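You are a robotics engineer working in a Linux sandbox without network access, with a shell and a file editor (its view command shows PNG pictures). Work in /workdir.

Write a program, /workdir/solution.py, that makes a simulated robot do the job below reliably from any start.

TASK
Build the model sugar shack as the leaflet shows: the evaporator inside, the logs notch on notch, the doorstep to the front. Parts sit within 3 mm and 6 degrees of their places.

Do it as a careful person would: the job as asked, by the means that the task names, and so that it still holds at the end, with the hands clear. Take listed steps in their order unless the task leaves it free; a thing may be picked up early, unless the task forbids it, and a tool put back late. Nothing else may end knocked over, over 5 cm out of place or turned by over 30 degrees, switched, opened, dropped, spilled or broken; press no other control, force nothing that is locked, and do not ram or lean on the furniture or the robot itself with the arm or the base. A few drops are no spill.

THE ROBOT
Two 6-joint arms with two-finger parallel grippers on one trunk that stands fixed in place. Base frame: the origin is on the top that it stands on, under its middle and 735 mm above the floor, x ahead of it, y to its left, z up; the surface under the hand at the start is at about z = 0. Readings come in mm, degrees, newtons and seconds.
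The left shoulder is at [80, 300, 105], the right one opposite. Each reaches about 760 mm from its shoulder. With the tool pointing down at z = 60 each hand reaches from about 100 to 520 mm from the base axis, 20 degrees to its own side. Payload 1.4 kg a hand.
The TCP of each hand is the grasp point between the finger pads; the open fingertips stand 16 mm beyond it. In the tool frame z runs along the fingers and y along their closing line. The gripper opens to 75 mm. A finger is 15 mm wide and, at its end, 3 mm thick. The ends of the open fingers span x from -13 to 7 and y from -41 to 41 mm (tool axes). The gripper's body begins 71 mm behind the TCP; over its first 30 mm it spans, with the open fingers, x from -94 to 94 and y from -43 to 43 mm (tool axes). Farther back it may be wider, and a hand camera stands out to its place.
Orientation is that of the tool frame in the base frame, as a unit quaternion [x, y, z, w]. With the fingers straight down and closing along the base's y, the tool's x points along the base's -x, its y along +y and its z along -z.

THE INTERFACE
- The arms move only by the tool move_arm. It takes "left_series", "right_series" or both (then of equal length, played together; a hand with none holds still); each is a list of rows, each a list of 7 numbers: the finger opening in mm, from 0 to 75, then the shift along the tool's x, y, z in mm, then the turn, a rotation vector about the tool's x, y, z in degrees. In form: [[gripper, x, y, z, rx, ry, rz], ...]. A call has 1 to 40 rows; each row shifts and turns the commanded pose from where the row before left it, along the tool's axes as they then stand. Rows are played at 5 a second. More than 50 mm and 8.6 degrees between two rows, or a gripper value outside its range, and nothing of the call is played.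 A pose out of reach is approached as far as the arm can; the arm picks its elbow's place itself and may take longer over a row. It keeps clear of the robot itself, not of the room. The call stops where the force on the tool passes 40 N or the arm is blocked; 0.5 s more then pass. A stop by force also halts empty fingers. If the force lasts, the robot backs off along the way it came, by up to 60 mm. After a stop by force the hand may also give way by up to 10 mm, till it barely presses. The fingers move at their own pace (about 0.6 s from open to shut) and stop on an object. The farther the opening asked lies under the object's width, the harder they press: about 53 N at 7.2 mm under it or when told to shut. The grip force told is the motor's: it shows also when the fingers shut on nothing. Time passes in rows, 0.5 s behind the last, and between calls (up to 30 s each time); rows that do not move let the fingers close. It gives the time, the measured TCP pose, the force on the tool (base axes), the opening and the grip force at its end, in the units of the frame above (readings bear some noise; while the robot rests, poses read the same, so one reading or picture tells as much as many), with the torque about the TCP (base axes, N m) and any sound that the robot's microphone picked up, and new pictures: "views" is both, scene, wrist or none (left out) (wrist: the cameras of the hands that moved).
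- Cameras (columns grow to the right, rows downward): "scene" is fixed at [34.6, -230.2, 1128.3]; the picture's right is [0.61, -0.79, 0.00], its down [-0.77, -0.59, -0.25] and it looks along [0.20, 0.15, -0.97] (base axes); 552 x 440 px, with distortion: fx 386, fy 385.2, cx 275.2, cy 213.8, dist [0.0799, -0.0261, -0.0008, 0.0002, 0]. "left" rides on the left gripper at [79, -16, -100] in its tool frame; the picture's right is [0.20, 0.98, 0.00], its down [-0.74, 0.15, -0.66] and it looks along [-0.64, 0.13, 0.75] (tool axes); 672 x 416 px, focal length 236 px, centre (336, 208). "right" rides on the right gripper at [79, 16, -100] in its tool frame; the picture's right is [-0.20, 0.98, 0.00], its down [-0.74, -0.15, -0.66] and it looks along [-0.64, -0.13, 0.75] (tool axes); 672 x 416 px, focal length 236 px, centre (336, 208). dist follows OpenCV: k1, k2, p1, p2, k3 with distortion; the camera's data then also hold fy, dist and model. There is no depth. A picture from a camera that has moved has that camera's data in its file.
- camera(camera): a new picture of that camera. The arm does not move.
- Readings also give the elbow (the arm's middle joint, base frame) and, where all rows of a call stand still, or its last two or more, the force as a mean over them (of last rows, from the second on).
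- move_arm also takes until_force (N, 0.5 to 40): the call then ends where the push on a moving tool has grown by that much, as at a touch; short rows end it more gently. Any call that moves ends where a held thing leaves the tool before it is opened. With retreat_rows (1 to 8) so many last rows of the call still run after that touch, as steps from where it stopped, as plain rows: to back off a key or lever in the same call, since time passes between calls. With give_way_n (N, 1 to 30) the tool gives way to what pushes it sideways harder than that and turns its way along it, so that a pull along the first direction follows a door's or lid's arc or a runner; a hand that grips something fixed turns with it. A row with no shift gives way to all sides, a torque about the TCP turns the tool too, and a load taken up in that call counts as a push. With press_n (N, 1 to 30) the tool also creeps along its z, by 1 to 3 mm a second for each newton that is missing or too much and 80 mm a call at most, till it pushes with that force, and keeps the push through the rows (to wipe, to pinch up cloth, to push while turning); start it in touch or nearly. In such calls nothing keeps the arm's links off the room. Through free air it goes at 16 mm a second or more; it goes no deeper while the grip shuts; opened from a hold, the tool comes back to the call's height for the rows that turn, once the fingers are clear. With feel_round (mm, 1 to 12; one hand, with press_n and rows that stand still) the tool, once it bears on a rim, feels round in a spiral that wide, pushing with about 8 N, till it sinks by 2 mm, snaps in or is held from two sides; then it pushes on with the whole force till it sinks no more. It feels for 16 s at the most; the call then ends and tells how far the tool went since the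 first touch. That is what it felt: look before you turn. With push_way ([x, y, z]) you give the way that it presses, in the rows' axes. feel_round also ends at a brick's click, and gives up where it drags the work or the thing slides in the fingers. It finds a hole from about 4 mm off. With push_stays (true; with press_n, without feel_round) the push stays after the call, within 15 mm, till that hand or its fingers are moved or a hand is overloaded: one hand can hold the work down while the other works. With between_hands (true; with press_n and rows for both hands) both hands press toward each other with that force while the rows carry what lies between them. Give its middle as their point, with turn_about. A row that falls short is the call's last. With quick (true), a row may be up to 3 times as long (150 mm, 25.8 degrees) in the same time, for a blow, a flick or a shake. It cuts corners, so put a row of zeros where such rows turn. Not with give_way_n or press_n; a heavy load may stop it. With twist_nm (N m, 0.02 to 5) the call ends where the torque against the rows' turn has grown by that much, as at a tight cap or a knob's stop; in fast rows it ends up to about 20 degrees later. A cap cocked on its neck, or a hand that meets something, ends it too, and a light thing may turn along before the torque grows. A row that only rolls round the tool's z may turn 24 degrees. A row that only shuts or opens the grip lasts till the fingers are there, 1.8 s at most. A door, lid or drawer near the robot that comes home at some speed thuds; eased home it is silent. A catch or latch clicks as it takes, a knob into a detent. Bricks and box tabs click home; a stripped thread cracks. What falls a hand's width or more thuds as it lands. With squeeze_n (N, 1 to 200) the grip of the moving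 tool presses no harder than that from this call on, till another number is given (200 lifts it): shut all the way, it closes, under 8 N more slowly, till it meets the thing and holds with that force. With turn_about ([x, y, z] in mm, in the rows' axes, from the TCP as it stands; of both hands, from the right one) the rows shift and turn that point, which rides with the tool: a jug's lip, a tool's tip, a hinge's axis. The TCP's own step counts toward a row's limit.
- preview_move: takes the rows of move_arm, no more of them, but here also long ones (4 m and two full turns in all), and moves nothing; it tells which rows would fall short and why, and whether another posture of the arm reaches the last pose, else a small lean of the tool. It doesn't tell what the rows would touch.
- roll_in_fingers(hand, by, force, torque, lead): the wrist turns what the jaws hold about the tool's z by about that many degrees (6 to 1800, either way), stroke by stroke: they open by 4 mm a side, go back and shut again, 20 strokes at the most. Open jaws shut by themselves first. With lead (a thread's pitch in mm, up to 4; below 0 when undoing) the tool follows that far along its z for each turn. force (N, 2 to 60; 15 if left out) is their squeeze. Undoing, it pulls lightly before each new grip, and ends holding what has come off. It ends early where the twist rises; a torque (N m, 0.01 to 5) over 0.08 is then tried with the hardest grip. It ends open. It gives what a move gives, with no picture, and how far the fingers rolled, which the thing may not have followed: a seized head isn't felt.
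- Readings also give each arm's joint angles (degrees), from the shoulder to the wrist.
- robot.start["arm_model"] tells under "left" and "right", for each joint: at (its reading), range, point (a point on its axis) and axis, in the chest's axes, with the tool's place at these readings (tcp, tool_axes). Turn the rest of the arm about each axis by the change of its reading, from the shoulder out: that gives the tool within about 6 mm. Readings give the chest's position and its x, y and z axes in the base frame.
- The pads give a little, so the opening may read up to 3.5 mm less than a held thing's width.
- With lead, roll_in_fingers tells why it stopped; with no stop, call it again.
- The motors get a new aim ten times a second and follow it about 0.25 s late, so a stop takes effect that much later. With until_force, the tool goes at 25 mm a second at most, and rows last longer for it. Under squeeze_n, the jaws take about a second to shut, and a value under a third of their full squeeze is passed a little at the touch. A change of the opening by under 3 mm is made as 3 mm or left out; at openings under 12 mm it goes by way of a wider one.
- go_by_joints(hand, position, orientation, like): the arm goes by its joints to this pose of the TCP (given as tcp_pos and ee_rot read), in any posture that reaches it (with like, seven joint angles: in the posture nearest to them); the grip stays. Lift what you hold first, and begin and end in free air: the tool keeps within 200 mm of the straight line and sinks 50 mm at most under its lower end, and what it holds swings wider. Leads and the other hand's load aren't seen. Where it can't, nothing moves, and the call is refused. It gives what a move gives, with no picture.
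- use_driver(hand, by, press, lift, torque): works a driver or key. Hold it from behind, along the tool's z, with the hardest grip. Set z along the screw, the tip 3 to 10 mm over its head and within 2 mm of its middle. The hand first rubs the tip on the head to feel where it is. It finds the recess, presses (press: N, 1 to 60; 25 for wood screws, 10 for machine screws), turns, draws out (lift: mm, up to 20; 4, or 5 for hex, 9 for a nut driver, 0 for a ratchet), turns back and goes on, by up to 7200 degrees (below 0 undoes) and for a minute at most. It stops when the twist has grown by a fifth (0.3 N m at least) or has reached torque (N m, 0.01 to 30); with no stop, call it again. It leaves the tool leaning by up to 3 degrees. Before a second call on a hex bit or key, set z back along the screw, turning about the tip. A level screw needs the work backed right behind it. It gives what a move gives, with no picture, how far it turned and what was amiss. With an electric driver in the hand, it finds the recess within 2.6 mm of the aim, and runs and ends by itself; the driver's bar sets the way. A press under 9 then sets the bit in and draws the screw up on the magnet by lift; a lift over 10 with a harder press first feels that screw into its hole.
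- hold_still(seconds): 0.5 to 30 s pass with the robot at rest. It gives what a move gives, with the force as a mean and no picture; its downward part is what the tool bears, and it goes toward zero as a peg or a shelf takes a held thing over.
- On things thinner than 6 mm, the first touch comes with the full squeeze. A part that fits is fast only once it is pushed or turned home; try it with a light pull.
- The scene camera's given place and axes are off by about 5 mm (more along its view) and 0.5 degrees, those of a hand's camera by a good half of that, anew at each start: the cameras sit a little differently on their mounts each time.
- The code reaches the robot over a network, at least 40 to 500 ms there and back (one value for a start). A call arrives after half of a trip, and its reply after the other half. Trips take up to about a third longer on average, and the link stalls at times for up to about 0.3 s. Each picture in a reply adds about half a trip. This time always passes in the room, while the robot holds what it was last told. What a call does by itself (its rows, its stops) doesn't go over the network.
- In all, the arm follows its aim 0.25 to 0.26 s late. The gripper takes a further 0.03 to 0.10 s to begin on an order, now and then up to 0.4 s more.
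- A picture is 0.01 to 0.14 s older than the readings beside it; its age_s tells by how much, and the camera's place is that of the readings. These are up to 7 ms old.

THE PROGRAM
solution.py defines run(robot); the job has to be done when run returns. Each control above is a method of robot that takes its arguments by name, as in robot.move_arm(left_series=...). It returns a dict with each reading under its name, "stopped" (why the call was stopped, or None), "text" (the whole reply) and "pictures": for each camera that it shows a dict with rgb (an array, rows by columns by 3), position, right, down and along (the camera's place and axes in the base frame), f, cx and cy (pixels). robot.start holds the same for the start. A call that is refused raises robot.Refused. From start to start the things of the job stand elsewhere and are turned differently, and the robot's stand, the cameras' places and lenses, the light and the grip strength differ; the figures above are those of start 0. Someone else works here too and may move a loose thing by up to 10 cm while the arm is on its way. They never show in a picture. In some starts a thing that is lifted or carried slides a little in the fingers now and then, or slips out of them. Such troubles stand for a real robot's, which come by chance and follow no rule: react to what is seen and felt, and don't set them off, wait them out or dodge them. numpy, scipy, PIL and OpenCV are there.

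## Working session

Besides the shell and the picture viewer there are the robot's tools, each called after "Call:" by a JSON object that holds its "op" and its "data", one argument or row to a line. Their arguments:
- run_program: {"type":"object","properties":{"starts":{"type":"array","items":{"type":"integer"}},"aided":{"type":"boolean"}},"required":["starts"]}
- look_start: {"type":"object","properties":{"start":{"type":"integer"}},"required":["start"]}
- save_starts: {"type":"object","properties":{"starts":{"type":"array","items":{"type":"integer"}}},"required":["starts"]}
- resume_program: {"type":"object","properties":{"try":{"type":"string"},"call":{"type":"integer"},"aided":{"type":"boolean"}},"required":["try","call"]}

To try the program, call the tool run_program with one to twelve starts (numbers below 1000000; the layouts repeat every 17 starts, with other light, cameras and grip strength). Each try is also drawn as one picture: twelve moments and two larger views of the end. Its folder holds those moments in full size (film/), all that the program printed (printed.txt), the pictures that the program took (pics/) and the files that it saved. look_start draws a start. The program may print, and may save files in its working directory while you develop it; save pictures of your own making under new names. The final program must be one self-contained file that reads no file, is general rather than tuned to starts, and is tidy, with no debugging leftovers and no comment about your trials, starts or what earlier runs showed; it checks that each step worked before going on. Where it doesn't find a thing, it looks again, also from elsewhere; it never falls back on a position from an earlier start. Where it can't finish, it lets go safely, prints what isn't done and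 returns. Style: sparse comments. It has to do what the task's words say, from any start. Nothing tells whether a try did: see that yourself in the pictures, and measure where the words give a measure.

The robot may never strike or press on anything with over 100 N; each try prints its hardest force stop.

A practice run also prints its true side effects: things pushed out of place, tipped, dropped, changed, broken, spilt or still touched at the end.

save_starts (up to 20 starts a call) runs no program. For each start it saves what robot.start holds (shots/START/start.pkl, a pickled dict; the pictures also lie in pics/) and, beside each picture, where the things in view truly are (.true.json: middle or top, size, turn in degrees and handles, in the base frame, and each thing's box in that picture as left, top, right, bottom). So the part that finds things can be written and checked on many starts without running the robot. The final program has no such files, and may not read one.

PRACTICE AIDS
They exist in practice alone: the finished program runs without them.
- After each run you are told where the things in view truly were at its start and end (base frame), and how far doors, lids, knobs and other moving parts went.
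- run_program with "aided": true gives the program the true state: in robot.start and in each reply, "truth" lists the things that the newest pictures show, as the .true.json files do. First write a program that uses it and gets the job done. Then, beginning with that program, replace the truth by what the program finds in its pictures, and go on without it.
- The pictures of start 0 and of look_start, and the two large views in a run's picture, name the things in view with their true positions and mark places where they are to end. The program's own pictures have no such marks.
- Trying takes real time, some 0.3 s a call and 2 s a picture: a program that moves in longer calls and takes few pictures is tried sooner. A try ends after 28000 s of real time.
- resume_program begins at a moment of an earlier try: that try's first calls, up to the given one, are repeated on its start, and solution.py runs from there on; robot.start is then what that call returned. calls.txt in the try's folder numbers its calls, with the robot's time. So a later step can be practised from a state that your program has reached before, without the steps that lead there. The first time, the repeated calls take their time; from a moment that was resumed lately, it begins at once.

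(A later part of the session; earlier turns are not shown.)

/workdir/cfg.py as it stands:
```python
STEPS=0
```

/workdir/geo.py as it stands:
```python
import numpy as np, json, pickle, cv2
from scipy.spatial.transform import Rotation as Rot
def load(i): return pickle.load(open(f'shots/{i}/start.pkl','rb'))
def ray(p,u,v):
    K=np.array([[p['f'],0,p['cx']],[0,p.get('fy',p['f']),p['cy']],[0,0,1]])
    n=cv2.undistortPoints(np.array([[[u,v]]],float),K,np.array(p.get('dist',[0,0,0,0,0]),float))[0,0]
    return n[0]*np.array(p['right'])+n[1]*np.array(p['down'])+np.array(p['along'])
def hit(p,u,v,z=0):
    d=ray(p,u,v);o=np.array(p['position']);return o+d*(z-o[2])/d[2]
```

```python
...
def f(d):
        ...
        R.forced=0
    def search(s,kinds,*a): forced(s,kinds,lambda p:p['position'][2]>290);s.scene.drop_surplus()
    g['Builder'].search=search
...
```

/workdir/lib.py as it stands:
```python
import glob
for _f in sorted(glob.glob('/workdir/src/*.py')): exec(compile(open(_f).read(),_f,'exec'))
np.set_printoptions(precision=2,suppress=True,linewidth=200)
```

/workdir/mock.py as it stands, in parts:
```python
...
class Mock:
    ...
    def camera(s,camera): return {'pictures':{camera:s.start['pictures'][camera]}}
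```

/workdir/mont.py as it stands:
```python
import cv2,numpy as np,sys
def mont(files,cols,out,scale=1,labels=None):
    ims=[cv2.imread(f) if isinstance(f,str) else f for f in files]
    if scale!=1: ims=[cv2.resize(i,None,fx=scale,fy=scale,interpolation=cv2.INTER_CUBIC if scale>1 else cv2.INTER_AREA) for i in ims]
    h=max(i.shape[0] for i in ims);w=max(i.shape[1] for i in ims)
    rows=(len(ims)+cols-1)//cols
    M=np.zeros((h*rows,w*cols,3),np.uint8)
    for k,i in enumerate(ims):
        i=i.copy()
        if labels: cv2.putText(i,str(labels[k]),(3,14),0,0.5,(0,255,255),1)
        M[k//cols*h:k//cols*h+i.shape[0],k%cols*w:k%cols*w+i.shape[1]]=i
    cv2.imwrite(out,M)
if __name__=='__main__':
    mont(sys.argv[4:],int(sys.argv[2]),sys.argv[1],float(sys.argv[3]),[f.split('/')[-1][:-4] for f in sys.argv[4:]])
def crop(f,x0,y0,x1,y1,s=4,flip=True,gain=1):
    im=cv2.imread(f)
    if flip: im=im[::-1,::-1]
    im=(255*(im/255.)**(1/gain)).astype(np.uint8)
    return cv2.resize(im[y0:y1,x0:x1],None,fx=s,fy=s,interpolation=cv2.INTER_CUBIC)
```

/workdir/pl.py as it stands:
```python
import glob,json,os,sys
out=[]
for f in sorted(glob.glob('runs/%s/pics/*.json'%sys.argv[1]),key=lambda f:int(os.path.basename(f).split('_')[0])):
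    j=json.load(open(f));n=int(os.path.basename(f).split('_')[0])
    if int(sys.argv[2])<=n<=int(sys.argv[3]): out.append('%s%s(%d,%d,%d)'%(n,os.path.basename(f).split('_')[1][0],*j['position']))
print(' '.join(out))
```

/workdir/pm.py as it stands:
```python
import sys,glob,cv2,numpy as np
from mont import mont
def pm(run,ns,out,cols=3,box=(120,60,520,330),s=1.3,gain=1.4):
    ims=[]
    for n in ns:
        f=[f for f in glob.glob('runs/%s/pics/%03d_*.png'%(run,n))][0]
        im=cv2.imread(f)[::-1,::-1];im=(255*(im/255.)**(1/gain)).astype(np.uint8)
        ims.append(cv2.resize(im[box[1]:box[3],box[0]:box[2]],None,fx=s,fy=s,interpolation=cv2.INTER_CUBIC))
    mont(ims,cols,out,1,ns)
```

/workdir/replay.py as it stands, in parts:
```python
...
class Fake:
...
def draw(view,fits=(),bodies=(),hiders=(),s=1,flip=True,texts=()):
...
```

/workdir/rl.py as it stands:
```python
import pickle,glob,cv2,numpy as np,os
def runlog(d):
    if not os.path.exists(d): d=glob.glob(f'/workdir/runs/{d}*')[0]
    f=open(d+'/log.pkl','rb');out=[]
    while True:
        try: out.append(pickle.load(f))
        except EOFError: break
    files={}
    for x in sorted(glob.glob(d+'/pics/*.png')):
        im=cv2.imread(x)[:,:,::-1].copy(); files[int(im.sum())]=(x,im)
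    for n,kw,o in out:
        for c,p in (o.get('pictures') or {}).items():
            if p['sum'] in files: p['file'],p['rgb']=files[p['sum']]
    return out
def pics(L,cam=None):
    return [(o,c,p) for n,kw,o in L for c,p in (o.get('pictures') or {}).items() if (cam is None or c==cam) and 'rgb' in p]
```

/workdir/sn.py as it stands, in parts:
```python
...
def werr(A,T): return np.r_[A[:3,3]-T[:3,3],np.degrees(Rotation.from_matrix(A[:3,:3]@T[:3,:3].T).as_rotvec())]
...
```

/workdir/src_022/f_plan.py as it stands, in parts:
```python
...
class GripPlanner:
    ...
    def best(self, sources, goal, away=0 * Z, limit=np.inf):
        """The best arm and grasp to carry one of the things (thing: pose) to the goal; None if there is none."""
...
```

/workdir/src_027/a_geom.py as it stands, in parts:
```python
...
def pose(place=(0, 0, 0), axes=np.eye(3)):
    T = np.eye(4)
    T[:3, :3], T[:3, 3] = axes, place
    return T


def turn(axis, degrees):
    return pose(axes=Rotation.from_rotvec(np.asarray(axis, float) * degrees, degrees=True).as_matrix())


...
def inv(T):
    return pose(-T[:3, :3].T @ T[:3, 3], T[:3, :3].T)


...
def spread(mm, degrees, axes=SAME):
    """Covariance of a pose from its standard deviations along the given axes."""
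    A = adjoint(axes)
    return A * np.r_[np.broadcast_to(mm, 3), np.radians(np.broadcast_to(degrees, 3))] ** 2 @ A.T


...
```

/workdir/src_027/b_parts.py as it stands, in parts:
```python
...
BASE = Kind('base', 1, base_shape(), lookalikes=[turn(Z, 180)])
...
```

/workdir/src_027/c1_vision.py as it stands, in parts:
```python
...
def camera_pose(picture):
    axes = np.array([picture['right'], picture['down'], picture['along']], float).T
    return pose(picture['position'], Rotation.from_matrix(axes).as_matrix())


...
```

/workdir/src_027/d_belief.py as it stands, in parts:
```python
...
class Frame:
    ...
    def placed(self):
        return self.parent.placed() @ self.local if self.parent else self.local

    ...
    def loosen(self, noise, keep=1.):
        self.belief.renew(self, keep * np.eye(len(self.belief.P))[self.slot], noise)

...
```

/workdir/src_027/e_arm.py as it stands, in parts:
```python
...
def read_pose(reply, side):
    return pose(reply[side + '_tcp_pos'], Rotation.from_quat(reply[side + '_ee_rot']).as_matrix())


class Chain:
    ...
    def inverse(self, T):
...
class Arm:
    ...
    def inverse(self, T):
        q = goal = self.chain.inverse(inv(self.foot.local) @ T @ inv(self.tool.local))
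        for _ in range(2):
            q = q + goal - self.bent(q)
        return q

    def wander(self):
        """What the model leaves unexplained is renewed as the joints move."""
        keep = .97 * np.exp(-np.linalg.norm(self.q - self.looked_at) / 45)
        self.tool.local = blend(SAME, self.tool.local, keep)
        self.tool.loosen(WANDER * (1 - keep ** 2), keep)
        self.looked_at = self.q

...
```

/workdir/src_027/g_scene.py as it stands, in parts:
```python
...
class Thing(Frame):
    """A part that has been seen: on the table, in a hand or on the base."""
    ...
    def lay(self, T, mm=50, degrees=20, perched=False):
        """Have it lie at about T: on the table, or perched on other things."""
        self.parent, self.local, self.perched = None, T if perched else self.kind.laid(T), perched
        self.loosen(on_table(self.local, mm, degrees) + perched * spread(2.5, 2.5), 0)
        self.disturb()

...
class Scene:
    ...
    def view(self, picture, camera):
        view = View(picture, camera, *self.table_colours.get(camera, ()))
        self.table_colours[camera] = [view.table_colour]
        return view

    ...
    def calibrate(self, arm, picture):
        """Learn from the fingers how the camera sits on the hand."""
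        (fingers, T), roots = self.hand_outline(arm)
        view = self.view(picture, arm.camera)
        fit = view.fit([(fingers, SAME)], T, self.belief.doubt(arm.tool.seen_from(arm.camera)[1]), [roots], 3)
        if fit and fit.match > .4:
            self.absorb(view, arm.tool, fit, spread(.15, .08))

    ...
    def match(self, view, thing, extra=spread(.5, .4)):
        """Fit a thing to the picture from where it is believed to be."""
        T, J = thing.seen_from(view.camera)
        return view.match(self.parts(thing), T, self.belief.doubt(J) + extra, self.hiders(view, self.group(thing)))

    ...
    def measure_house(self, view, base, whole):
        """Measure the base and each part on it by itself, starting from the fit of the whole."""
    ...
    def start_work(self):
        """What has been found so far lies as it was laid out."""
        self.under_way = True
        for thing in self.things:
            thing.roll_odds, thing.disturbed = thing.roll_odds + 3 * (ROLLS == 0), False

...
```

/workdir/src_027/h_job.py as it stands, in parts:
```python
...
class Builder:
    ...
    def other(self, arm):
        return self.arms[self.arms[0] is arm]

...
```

```bash
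cd /workdir && python3 -c "
from pm import pm
pm('027_start102',[126,138,142,149,164,176,205,240,316,341,390,398],'/tmp/a.png',4,(170,100,520,416),1.1)
pm('027_start109',[1017,1038,1045,1050,1055,1095,1100,1105,1132],'/tmp/b.png',3,(0,0,672,416),.8)"; awk '/STEP 1 /{c++} c==1' runs/027_start102/trace.txt | grep -v -E 'nudge|PIC' | cut -c1-200 | head -36
```

```text
STEP 1 evaporator t59 call 61
 PLAN evaporator right cost 0.4 at [ 382. -230.    0.] grasp [ 3.  0. 30.] w 23.4 23.4 tilt 20 spot None cpu 0.0
  grip 43.4 -> 43.4 0
  travel right t63 3 to [ 380. -233.   58.] q [-10.  11. 107.  54. 108.  69.] err [-0.52  0.08 -0.29]
  look #21 right call 65 shift [ 0.72 -1.24  0.14  0.02 -0.25  0.19] gab0.93 eva0.93 lon0.88 lon0.91 + [] - [] ? ['short log', 'short log']
       base shift rel tool [ 0.04  1.45  0.01 -0.08  0.27 -0.2 ]
  grip 13.399999999999999 -> 22.4 0
       held fit m0.94 n189 px0.00 tool-axes shift [-0.49  0.04 -0.51  0.2   0.13  0.02] belief shift [-0.44  0.   -0.4   0.13  0.09  0.01]
       held fit m0.95 n187 px0.00 tool-axes shift [-0.43  0.07 -0.77  0.16  0.05  0.04] belief shift [-0.44  0.   -0.4   0.13  0.09  0.01]
       held fit m0.94 n188 px0.00 tool-axes shift [-0.43  0.06 -0.77  0.21  0.05  0.02] belief shift [-0.44  0.   -0.4   0.13  0.09  0.01]
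  look #22 right call 76 shift [-1.96 -0.45 -3.47  0.02  0.56 -0.18] roo0.98 gab0.96 lon0.95 lon0.88 eva0.94 + [] - [] ? ['short log', 'short log']
       base shift rel tool [ 1.39  0.31  2.95 -0.05 -0.57  0.16]
 PUT call 76
  travel right t79 5 to [337.  77.  71.] q [-55.  41.  60.  66.  73. -53.] err [0.71 0.39 3.88]
       held fit m0.92 n187 px0.24 tool-axes shift [ 0.04  0.09 -0.34 -0.23  0.21 -0.01] belief shift [0. 0. 0. 0. 0. 0.]
       held fit m0.92 n188 px0.30 tool-axes shift [ 0.3   0.12 -0.66 -0.17  0.35  0.03] belief shift [0. 0. 0. 0. 0. 0.]
       held fit m0.93 n187 px0.32 tool-axes shift [ 0.38  0.2  -0.75 -0.29  0.37  0.03] belief shift [0. 0. 0. 0. 0. 0.]
  look #23 right call 79 shift [-1.14  0.64 -6.59 -0.74  0.75  0.17] lea0.87 roo0.94 gab0.95 gab0.87 lon0.91 lon0.90 lon0.88 lon0.85 sho0.94 + [] - [] ? ['short log']
       base shift rel tool [ 2.03 -0.18  6.65  0.67 -0.72 -0.17]
       held fit m0.94 n189 px0.24 tool-axes shift [ 0.22  0.23 -0.41 -0.27  0.33  0.1 ] belief shift [0. 0. 0. 0. 0. 0.]
       held fit m0.76 n190 px0.92 tool-axes shift [ 0.09  0.17 -0.03 -0.26 -1.01  0.05] belief shift [0. 0. 0. 0. 0. 0.]
       held fit m0.85 n190 px2.48 tool-axes shift [ 3.25  0.52 -3.04  0.11 -0.05  0.59] belief shift [0. 0. 0. 0. 0. 0.]
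  look #24 right call 84 shift [-1.11 -0.08 -0.22 -0.07  0.06  0.1 ] lea0.84 roo0.91 gab0.96 gab0.88 lon0.93 lon0.92 lon0.80 lon0.91 lon0.85 sho0.91 + [] - [] ? ['short log']
       base shift rel tool [ 1.18 -0.16  0.27  0.03 -0.05 -0.1 ]
  felt -0.1 err [ 0.59  0.42 -0.12  0.1  -0.05  0.08]
       held fit m0.89 n156 px0.35 tool-axes shift [-0.23  0.03 -0.19 -0.03  0.11  0.06] belief shift [ 1.17  0.14 -4.   -0.13  6.98  0.07]
       held fit m0.71 n156 px1.51 tool-axes shift [ 0.01  0.06  0.05 -0.05 -1.7   0.06] belief shift [ 1.17  0.14 -4.   -0.13  6.98  0.07]
       held fit m0.87 n158 px8.63 tool-axes shift [ 1.38  0.36 -4.16 -0.3   7.09  0.14] belief shift [ 1.17  0.14 -4.   -0.13  6.98  0.07]
  look #25 right call 93 shift [-0.47 -1.42 -0.99 -0.3   0.22 -0.14] lea0.89 roo0.89 gab0.90 gab0.93 lon0.94 lon0.94 lon0.89 lon0.87 lon0.86 sho0.93 eva0.87 + [] - [] ? ['short log']
       base shift rel tool [ 0.62  1.44  1.02  0.28 -0.22  0.13]
  LOWER False err [ 0.81 -0.75  5.69] [ 2.46  0.1   7.15 -0.07]
       held fit m0.82 n183 px0.13 tool-axes shift [ 0.39  0.34 -0.25 -0.41  0.32  0.05] belief shift [0. 0. 0. 0. 0. 0.]
       held fit m0.82 n181 px0.87 tool-axes shift [ 1.32  0.25  0.45 -0.34  2.15  0.12] belief shift [0. 0. 0. 0. 0. 0.]
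       held fit m0.76 n167 px3.79 tool-axes shift [ 6.69  0.39  2.7  -0.38 11.23  0.4 ] belief shift [0. 0. 0. 0. 0. 0.]
  look #26 right call 95 shift [ 1.02 -1.1  -5.15 -0.6   0.5   0.03] lea0.89 roo0.89 gab1.00 gab0.94 lon0.96 lon0.98 lon0.92 lon0.89 lon0.91 sho0.93 + [] - [] ? ['short log']
       base shift rel tool [-0.56  1.45  5.18  0.58 -0.5  -0.04]
```

View /tmp/a.png

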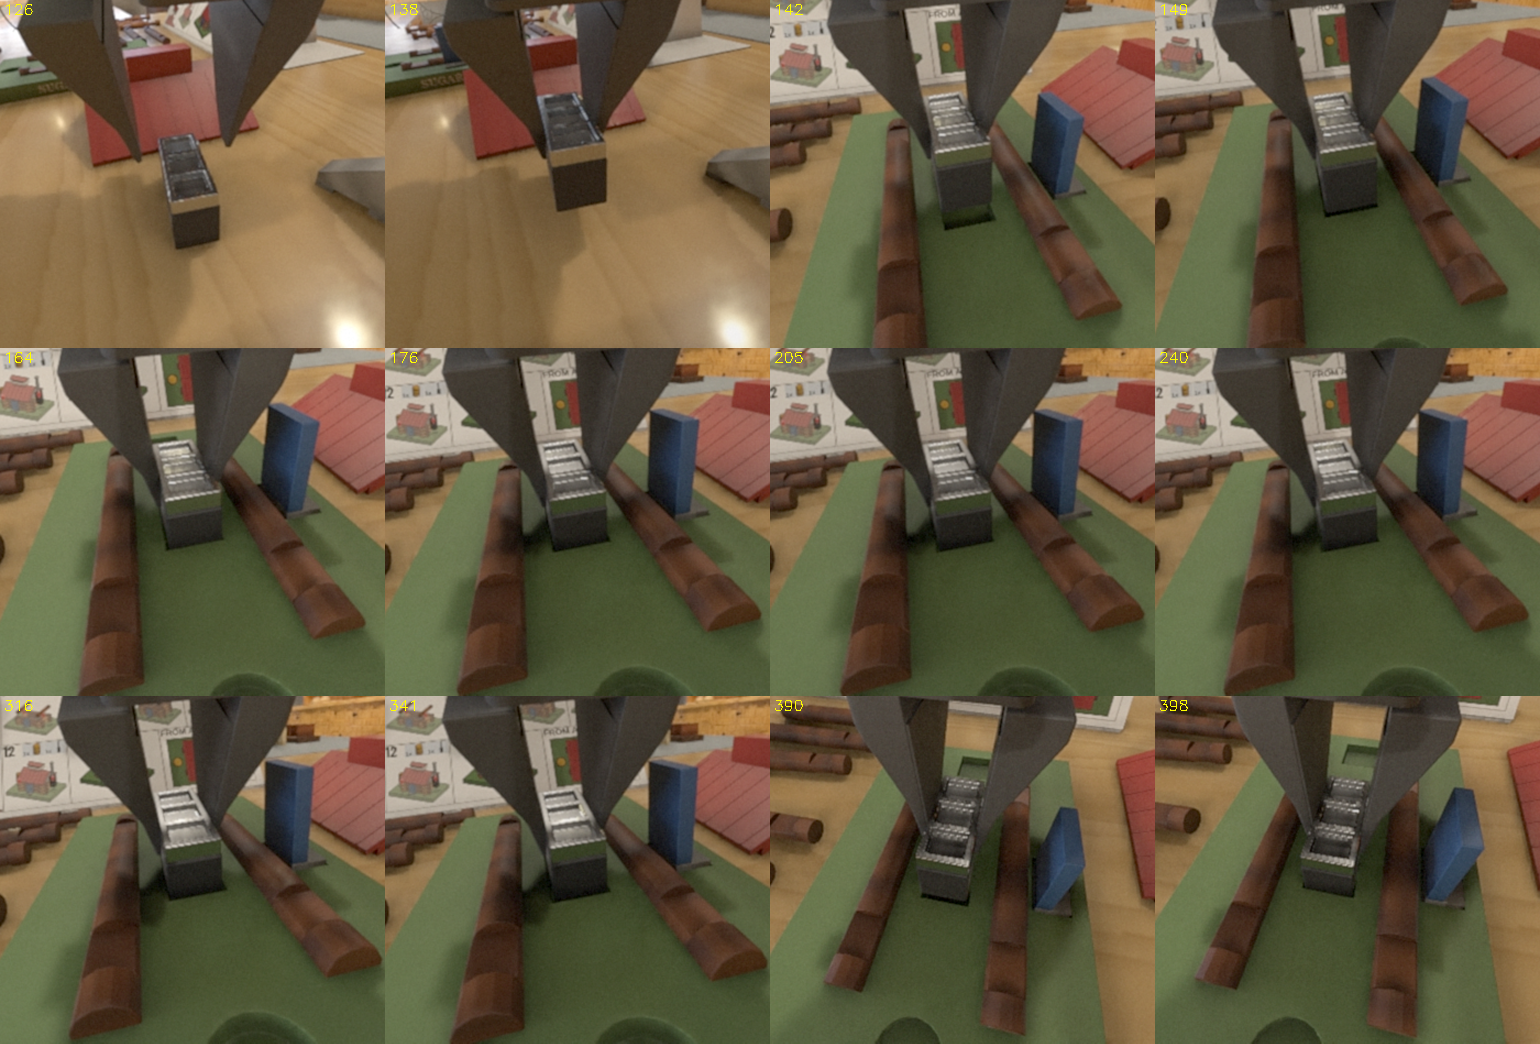

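View /tmp/b.png

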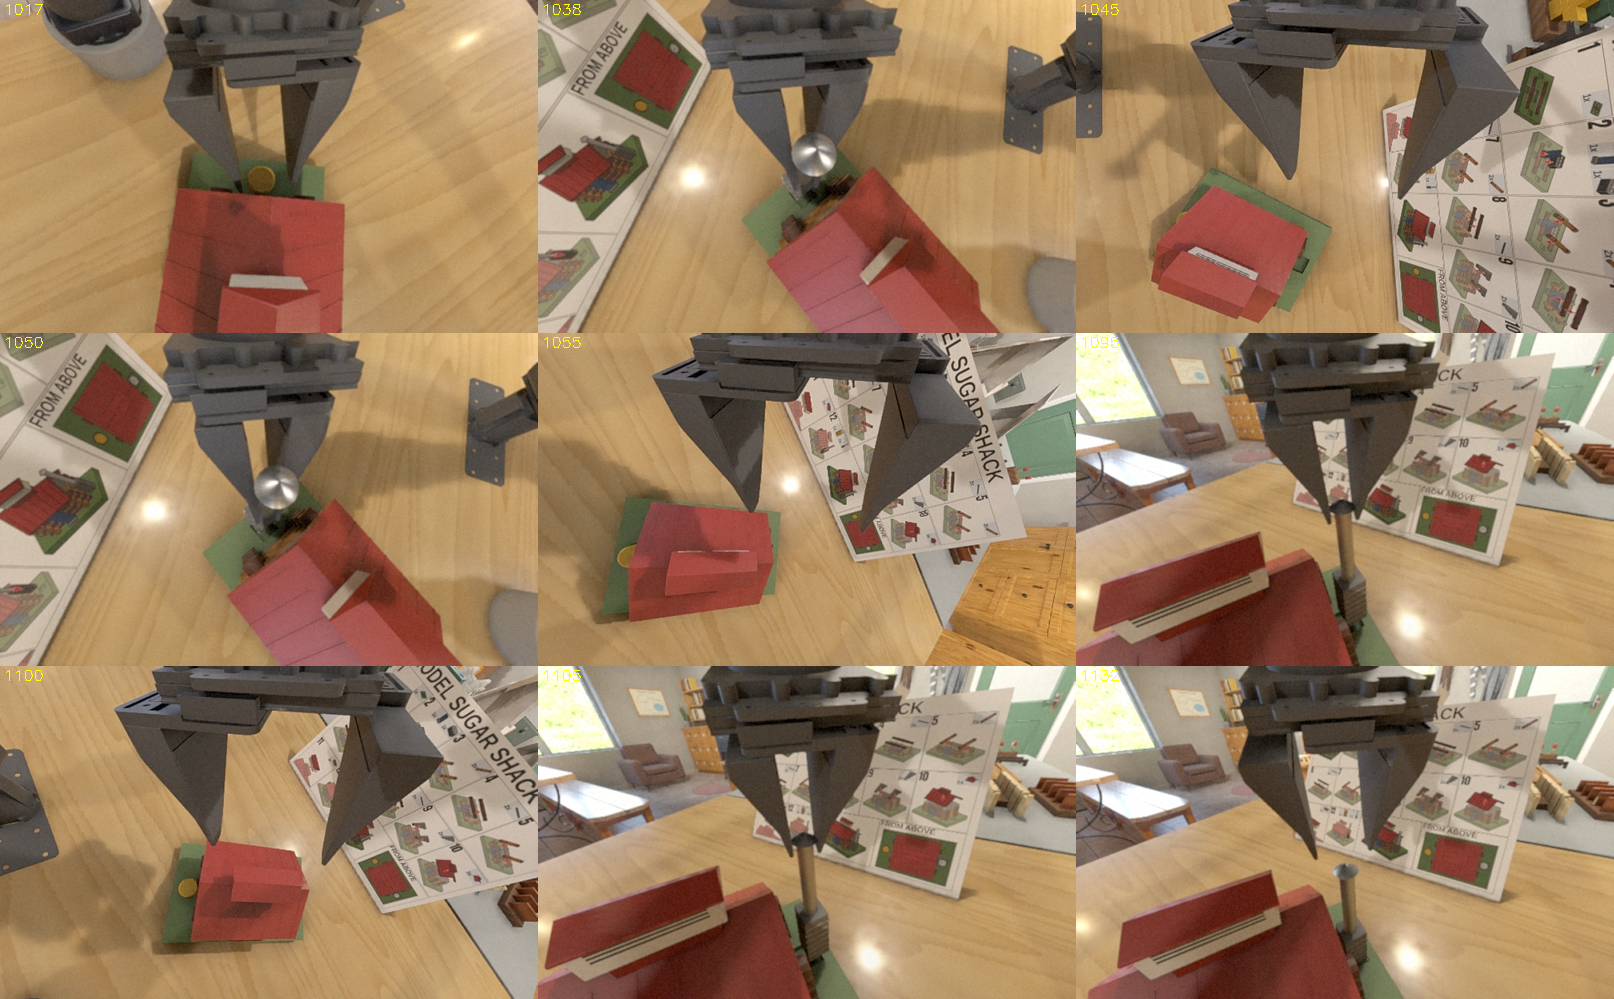

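```bash
cd /workdir && python3 pl.py 027_start109 0 260; python3 pl.py 027_start109 800 960; tail -5 runs/027_start109/trace.txt | cut -c1-300; grep -l 'base is not where' runs/02[3-6]*/trace.txt; grep -h -c 'base is not where' runs/02[3-6]*/trace.txt | tr '\n' ' '
```

```text
0l(319,279,215) 0s(73,-270,1162) 0r(319,-279,227) 11r(369,-87,376) 15r(258,-56,388) 19r(246,-35,403) 24r(467,-474,356) 28r(222,125,395) 32r(233,155,360) 36r(443,-280,381) 40r(359,-505,397) 43r(300,-425,353) 50l(170,426,281) 54l(391,398,382) 58l(329,478,366) 62l(256,522,341) 70r(116,-125,184) 82r(117,-124,171) 86r(220,-76,182) 91r(218,-77,173) 102r(218,-77,160) 111r(218,-78,197) 116r(358,-401,157) 120r(355,-472,296) 124r(416,-52,338) 131r(462,-303,169) 143r(461,-305,163) 148r(350,-24,174) 153r(351,-25,167) 168r(351,-26,155) 177r(351,-27,185) 183l(463,301,205) 187l(291,547,192) 190l(203,313,185) 194l(202,563,199) 197l(134,142,169) 202l(205,418,138) 213l(204,419,139) 217l(375,47,168) 221l(375,47,160) 234l(374,47,150) 242l(375,47,180) 247l(384,405,137) 257l(385,404,141) 260l(220,-38,168)
802l(297,122,221) 805l(297,122,209) 818l(296,121,198) 827l(297,123,242) 833r(414,-320,174) 844r(415,-320,166) 847r(133,-90,171) 862r(128,-88,172) 868l(94,-122,161) 880l(93,-122,156) 883l(185,65,230) 887l(186,65,222) 904l(187,64,209) 912l(186,65,239) 916l(414,125,123) 927l(413,126,111) 930l(200,55,246) 933l(202,53,240) 947l(202,54,227) 956l(202,54,263)
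STEP 0 door t10 call 13
 TROUBLE no hand can bring the door to its place call 13
   nudge z433.9 err [-0.11  0.55  1.57 -0.32 -0.03  0.07] dq [-0.03 -0.11 -0.1  -0.1   0.01  0.1 ] lag [ 0.2   0.64 -0.54 -0.32 -0.39  0.27]
  travel right t15 1 to [ 164. -605.  436.] q [ 70. -12.  62.  62.  90.   0.] err [-0.11  0.55  1.57]
END t15 calls 15 pics 9 cpu 45
runs/023_start14/trace.txt
0 0 0 0 11 0 0 0 0 0 0 0 0 0 0 0 0 0 0 0 0 0 0 0 0 0 0 0 0 0 0 0 0 0 0 0 
```

```bash
cd /workdir && sed -i "s/p\['position'\]\[2\]>290/p['position'][2]>275/" ghost.py && time FAR=100 timeout 570 python3 ghost.py runs/027_start109 runs/027_start107 | uniq
```

```text
diverged at /workdir/runs/027_start109/pics/120_right.png (np.float64(165.8494272934656), np.float64(25.347576062039725))
/workdir/runs/027_start109 20 163
diverged at /workdir/runs/027_start107/pics/284_left.png (np.float64(2.587777359601653), np.float64(179.8958362328284))
/workdir/runs/027_start107 57 188
real	0m50.574s
user	1m19.590s
sys	0m0.707s
```

```bash
cd /workdir && cat > t74.py <<'EOF'
from sn import *
import geo,json
from replay import Fake
def scene(i,x,y,a,n):
    B=Builder(Fake(geo.load(i)));S=B.scene
    base=Thing(S.belief,BASE);base.lay(pose((x,y,0))@turn(Z,a),1,1);base.evidence=5;S.things.append(base)
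    for st in B.steps[:n]:
        t=Thing(S.belief,st.kind);t.evidence=5;S.things.append(t);t.parent,t.local,t.seat=base,st.seat,st.seat;t.loosen(spread(.5,.4),0);st.thing=t
    for arm in B.arms: S.calibrate(arm,B.robot.start['pictures'][arm.side])
    S.start_work();return B
def load(B,run,n,width):
    f=glob.glob('runs/%s/pics/%03d_*.png'%(run,n))[0];p=json.load(open(f[:-4]+'.json'));p['rgb']=cv2.imread(f)[:,:,::-1].copy()
    arm=B.arms['right' in f];st=B.robot.start;M=inv(read_pose(st,arm.side))@camera_pose(st['pictures'][arm.side])
    arm.q=arm.chain.inverse(camera_pose(p)@inv(M));arm.width=width;o=B.other(arm);o.q=o.parking;arm.wander();return arm,p
if __name__=='__main__':
    B=scene(109,304,21,-33,19);S=B.scene;ims=[]
    for n,w in ((966,75),(991,26),(1017,44),(1038,13),(1050,13),(1095,13),(1105,13),(1110,13)):
        arm,p=load(B,'027_start109',n,w);view=S.view(p,arm.camera)
        fit=S.match(view,B.base)
        if fit is None: print(n,None);continue
        print(n,'match %.2f count %d share %.2f colour %.2f area %d'%(fit.match,fit.count,fit.share,fit.colour,fit.area),werr(view.camera.placed()@fit.frame,B.base.placed()))
        fit.thing=1;ims.append(draw(view,[fit]));S.measure_house(view,B.base,fit)
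        print('   ',[(t.kind.name,) for t in S.things if t.seen_in is view])
    mont(ims[2:],3,'/tmp/a.png',.9)
EOF
python3 t74.py
```

```text
966 match 0.89 count 305 share 0.39 colour 1.60 area 21096 [-6.18  1.99 -0.9   0.42  0.75  1.56]
    [('base',), ('door',), ('roof',), ('cupola',)]
991 match 0.66 count 262 share 0.09 colour 1.86 area 55466 [-2.72  5.12  0.29 -0.32  0.84 -0.37]
    [('base',), ('roof',)]
1017 match 0.61 count 334 share 0.24 colour 1.68 area 48650 [-1.7   1.5  -0.39  1.49  0.98 -0.13]
    [('base',), ('roof',), ('cupola',)]
1038 match 0.59 count 371 share 0.52 colour 1.60 area 41368 [ 0.43  0.76  0.65  0.45 -0.22 -0.07]
    [('base',), ('short log',)]
1050 match 0.63 count 377 share 0.50 colour 1.59 area 41635 [ 0.74  1.88  0.81  0.64  0.02 -0.35]
    [('base',), ('short log',)]
1095 match 0.76 count 355 share 0.15 colour 1.20 area 43628 [-2.5   2.    0.05 -0.42 -0.27 -0.36]
    [('base',), ('roof',), ('cupola',)]
1105 match 0.79 count 358 share 0.14 colour 1.16 area 43800 [-0.54  0.04 -0.05 -0.14 -0.02  0.03]
    [('base',), ('roof',), ('cupola',)]
1110 match 0.83 count 360 share 0.15 colour 1.15 area 48271 [-0.49 -0.24 -0.21 -0.26  0.15  0.1 ]
    [('base',), ('roof',), ('cupola',)]
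```

View /tmp/a.png

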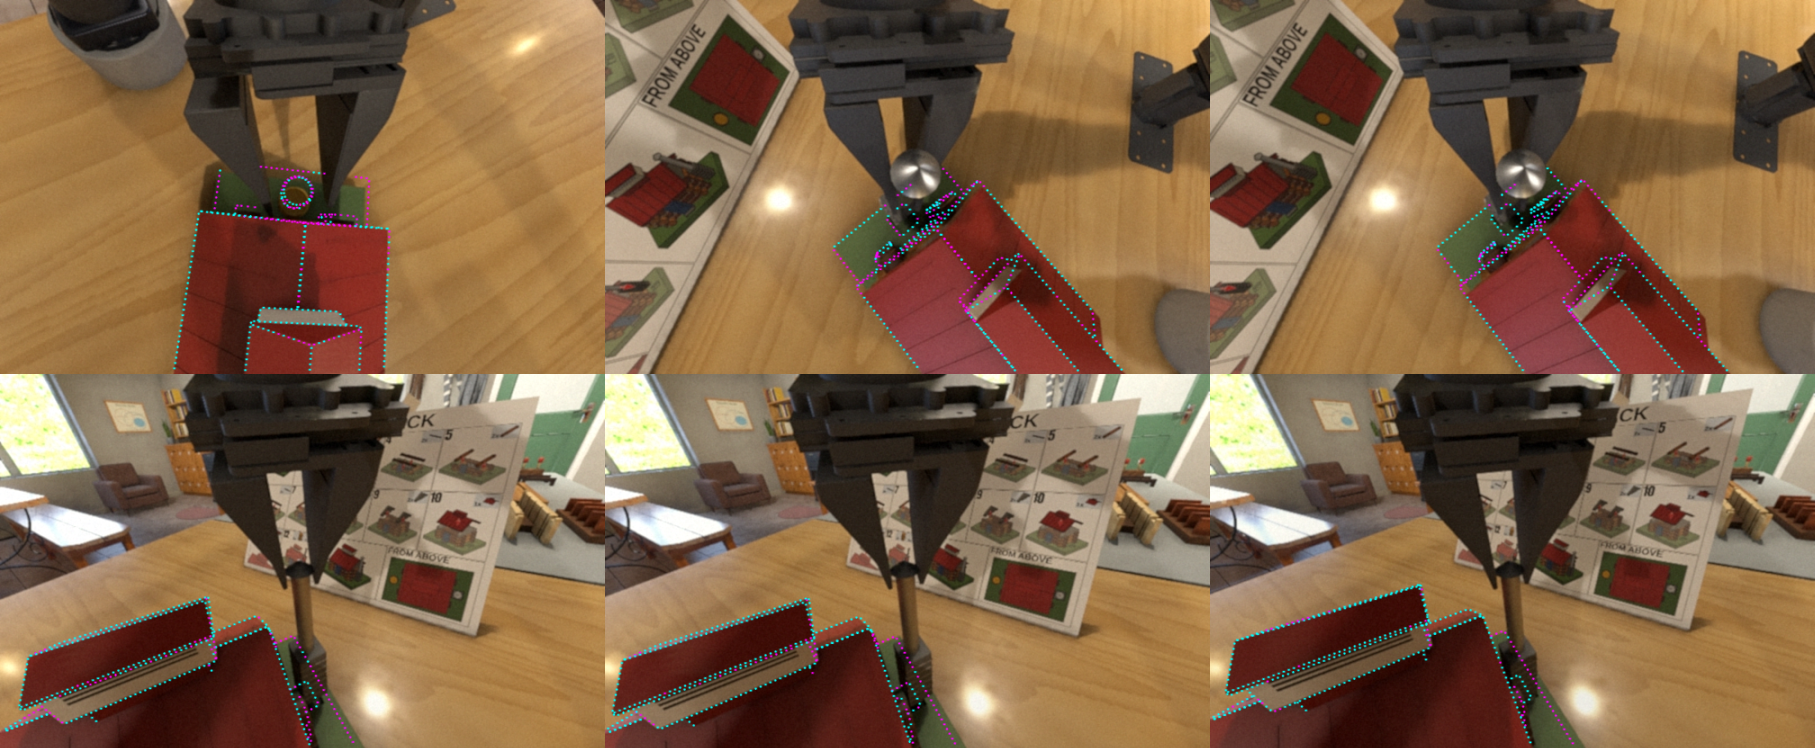

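```bash
cd /workdir && cat > chk.py <<'EOF'
"offsets from the seats; input lines: start: name x y z yaw; ..."
import sys,numpy as np
SE={'s':[(4+x,0,z) for x in(54,-54) for z in(31,49,67)],'l':[(4,y,z) for y in(34,-34) for z in(40,58,75.5)],'g':[(58,0,100),(-50,0,100)],'r':[(4,0,111)],'c':[(4,0,151)],'d':[(-4,-55.3,42)],'e':[(4,0,31)],'h':[(88,0,84)],'k':[(-88,0,34)]}
for l in sys.stdin:
    if ':' not in l: continue
    n,r=l.split(':');P=[x.split() for x in r.split(';')];b=np.array(P[0][1:],float);best=None
    for a in (b[-1],b[-1]+180):
        c,s=np.cos(np.radians(a)),np.sin(np.radians(a));out=[]
        for p in P[1:]:
            v=np.array(p[1:4],float)-(b[0],b[1],0);v=np.array([c*v[0]+s*v[1],-s*v[0]+c*v[1],v[2]]);d=min((v-x for x in SE[p[0]]),key=np.linalg.norm);out.append((p[0]+p[3],d))
        t=sum(np.linalg.norm(d) for _,d in out)
        if best is None or t<best[0]: best=t,out
    print(n,'max %.1f'%max(np.linalg.norm(d) for _,d in best[1]),' '.join('%s:%.1f,%.1f'%(k,d[0],d[1]) for k,d in best[1] if np.linalg.norm(d)>1.7))
EOF
python3 chk.py <<'EOF'
100: b 394 14 113; s 372 67 31; l 425 31 75; l 363 4 58; l 362 5 75; s 373 67 49; l 425 31 40; r 393 18 111; c 393 19 151; h 360 95 84
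101: b 240 65 -19; s 193 82 49; l 233 33 75; l 256 97 75; s 193 82 31; r 244 65 111; c 245 65 151; h 323 37 84; k 157 95 34
102: b 340 75 -1; s 289 77 49; l 343 41 75; s 290 76 31; l 344 109 75; s 289 76 67; r 343 75 111; c 343 76 151; d 334 20 42; h 427 74 84; k 253 77 34
104: b 379 136 90; s 380 85 49; l 345 139 58; l 346 140 40; s 379 86 31; l 345 141 75; l 413 140 58; s 380 86 67; l 413 140 40; l 413 141 75; g 380 87 100; r 380 142 111; c 380 141 151; h 379 223 84; k 379 48 34
105: b 363 77 -7; s 313 82 67; s 313 82 49; l 362 42 75; l 362 41 40; s 313 82 31; l 371 110 75; l 370 109 40; l 362 42 58; g 313 82 100; r 366 76 112; c 366 77 151; h 450 66 84; k 275 87 34
106: b 245 -76 46; s 284 -34 49; s 209 -111 67; l 223 -49 75; l 271 -96 75; s 285 -34 31; s 284 -34 67; l 222 -49 58; l 222 -49 40; s 209 -112 49; s 210 -111 31; l 271 -97 40; l 272 -96 58; g 210 -111 100; r 247 -72 111; c 247 -72 151
107: b 165 -37 -88; l 199 -39 75; l 131 -42 58; l 131 -43 40; l 199 -40 40; l 199 -40 58; l 131 -42 75; r 165 -41 111; c 165 -41 151; d 110 -35 42; k 161 51 34
108: b 375 58 4; s 326 55 31; s 325 54 67; l 381 25 58; l 377 92 75; s 434 62 31; l 377 93 58; l 377 92 40; s 433 62 49; s 325 55 49; l 382 25 75; l 382 25 40; g 325 55 100; r 378 59 111; c 377 59 151; d 375 3 42
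109: b 304 21 -33; l 285 -7 75; l 322 50 75; r 302 24 111; c 302 23 151; d 270 -23 42; h 377 -27 84; k 230 68 34
110: b 260 20 107; s 242 76 49; l 225 15 75; l 290 35 58; s 243 76 67; l 225 15 40; s 242 76 31; l 291 34 75; r 258 25 111; c 257 25 151; h 235 104 84; k 284 -64 34
111: b 335 -40 176; s 277 -37 31; l 333 -6 75; l 328 -74 75; s 276 -37 49; r 332 -40 111; c 331 -40 151; h 247 -35 84; k 423 -47 34
EOF
python3 pl.py 027_start109 560 830
```

```text
100 max 1.9 l58:-1.1,-1.6 s49:-1.0,-1.4
101 max 1.8 l75:0.7,1.5 c151:0.7,1.6
102 max 1.5 
104 max 2.2 r111:2.0,-1.0
105 max 1.9 l40:-0.6,-1.9
106 max 1.6 
107 max 1.0 
108 max 2.1 c151:-1.9,0.9
109 max 7.4 l75:-4.7,0.2 l75:-4.7,0.1 r111:-7.3,1.4 c151:-6.8,0.6
110 max 2.2 l75:1.5,0.9 l58:1.6,0.9 l40:1.5,0.9 c151:1.7,1.4 k34:0.7,1.6
111 max 1.5 
561l(322,-80,200) 575l(321,-78,193) 582l(320,-78,214) 586l(441,341,125) 600l(438,342,124) 603l(298,123,193) 606l(296,122,181) 615l(296,122,170) 622l(296,122,192) 627l(412,354,133) 637l(411,355,134) 640l(229,74,195) 643l(230,75,183) 657l(230,74,173) 665l(230,74,198) 669l(334,338,132) 680l(335,339,135) 683l(190,18,197) 686l(191,18,185) 693l(191,17,177) 701l(192,19,200) 707r(330,-372,142) 719r(331,-374,120) 722r(281,-93,194) 726r(282,-94,184) 738r(284,-94,174) 747r(283,-95,218) 751r(563,-270,68) 762r(562,-270,69) 765r(155,-230,70) 779r(149,-240,59) 785l(144,17,163) 799l(139,16,141) 802l(297,122,221) 805l(297,122,209) 818l(296,121,198) 827l(297,123,242)
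```

```bash
cd /workdir && python3 -c "
from pm import pm
pm('027_start109',[622,665,701,722,747,802,827,883,887,904,912,930],'/tmp/a.png',3,(90,80,590,416),1.1)"
```

```text
(no output)
```

View /tmp/a.png

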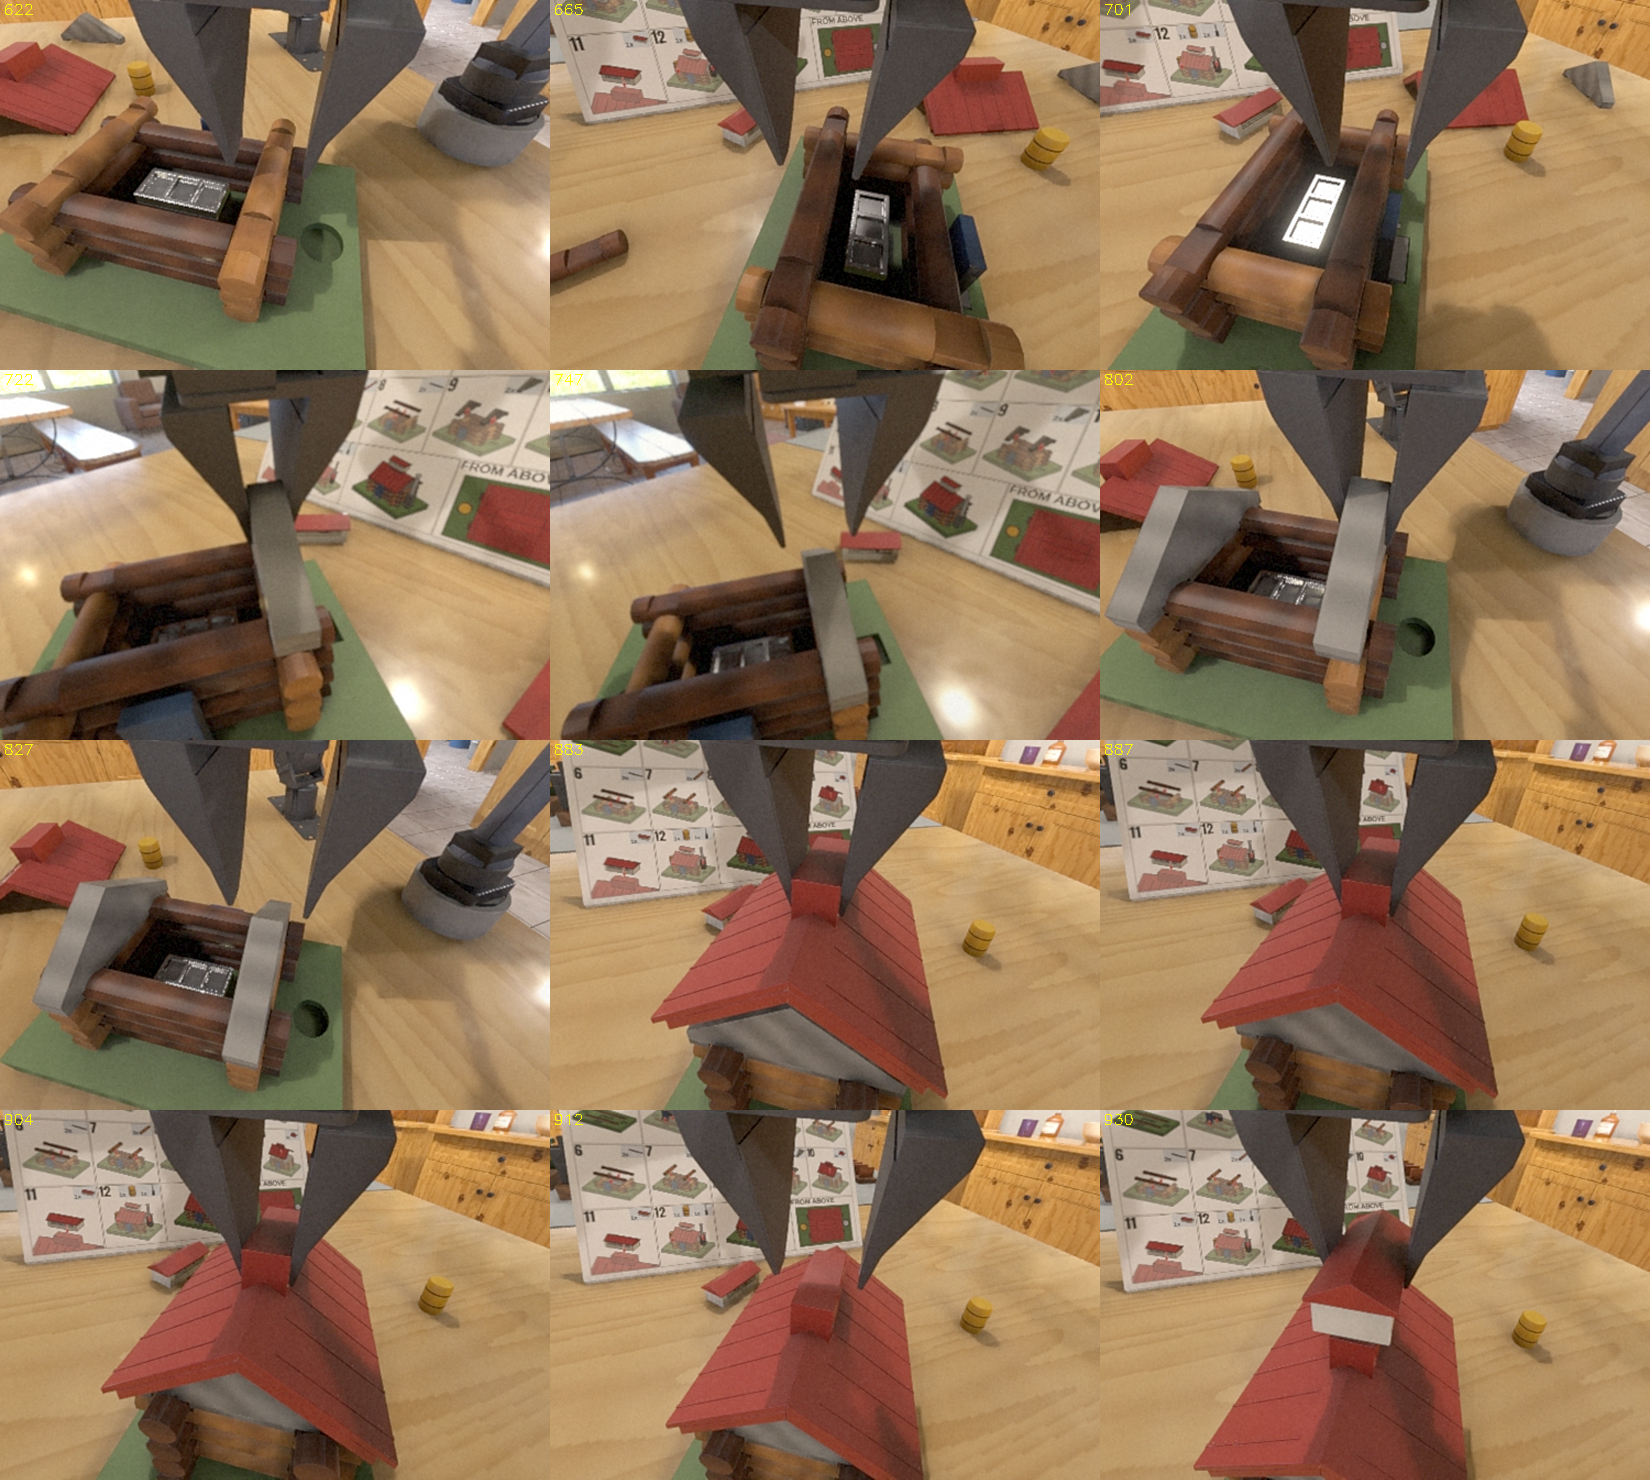

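```bash
cd /workdir && tail -12 runs/027_start109/trace.txt | cut -c1-250
```

```text
       base shift rel tool [-0.73 -0.78 -1.08 -0.08 -0.11  0.29]
   nudge z49.4 err [ 0.81 -0.06 -1.35 -0.04  0.01  0.1 ] dq [-0.02  0.23 -0.02 -0.21 -0.04  0.09] lag [-0.14  0.48  0.65 -0.39 -0.31  0.29]
   nudge z42.0 err [ 0.46 -0.06 -0.94 -0.05 -0.05  0.1 ] dq [-0.02  0.09  0.09 -0.23 -0.04  0.08] lag [ 0.02  0.56  0.52 -0.37  0.04 -0.08]
   nudge z36.3 err [ 0.96 -0.05  0.07 -0.04 -0.19  0.1 ] dq [-0.02  0.01 -0.05 -0.16 -0.04  0.08] lag [ 0.02  0.66  0.57 -0.37  0.04 -0.08]
   nudge z32.0 err [ 0.95 -0.04  0.68 -0.05 -0.22  0.1 ] dq [-0.02 -0.05 -0.1  -0.07 -0.04  0.08] lag [ 0.02  0.73  0.61 -0.42  0.04 -0.08]
   nudge z30.0 err [ 0.31 -0.04 -0.69 -0.04  0.06  0.09] dq [-0.02  0.15 -0.05 -0.04 -0.04  0.08] lag [ 0.02  0.51  0.5  -0.37  0.04 -0.08]
  grip 13.399999999999999 -> 22.4 0
   nudge z32.9 err [-0.26 -0.    0.8  -0.   -0.    0.01] dq [-0.   -0.1  -0.03  0.14 -0.    0.01] lag [ 0.   -0.68 -0.58  0.35  0.   -0.01]
   nudge z37.6 err [ 0.26 -0.01  1.27 -0.   -0.21  0.  ] dq [ 0.   -0.21 -0.    0.   -0.    0.  ] lag [-0.   -0.56 -0.64  0.5   0.   -0.  ]
   nudge z43.6 err [ 0.7  -0.03  1.63 -0.   -0.17 -0.  ] dq [ 0.   -0.09 -0.26  0.18  0.    0.  ] lag [-0.   -0.67 -0.44  0.41 -0.   -0.  ]
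   nudge z51.4 err [ 0.35 -0.04  1.96 -0.   -0.17  0.  ] dq [ 0.   -0.18 -0.21  0.21  0.    0.01] lag [-0.   -0.62 -0.5   0.39 -0.   -0.01]
  PIC 120_right.png off 166 mm 25 deg 
```

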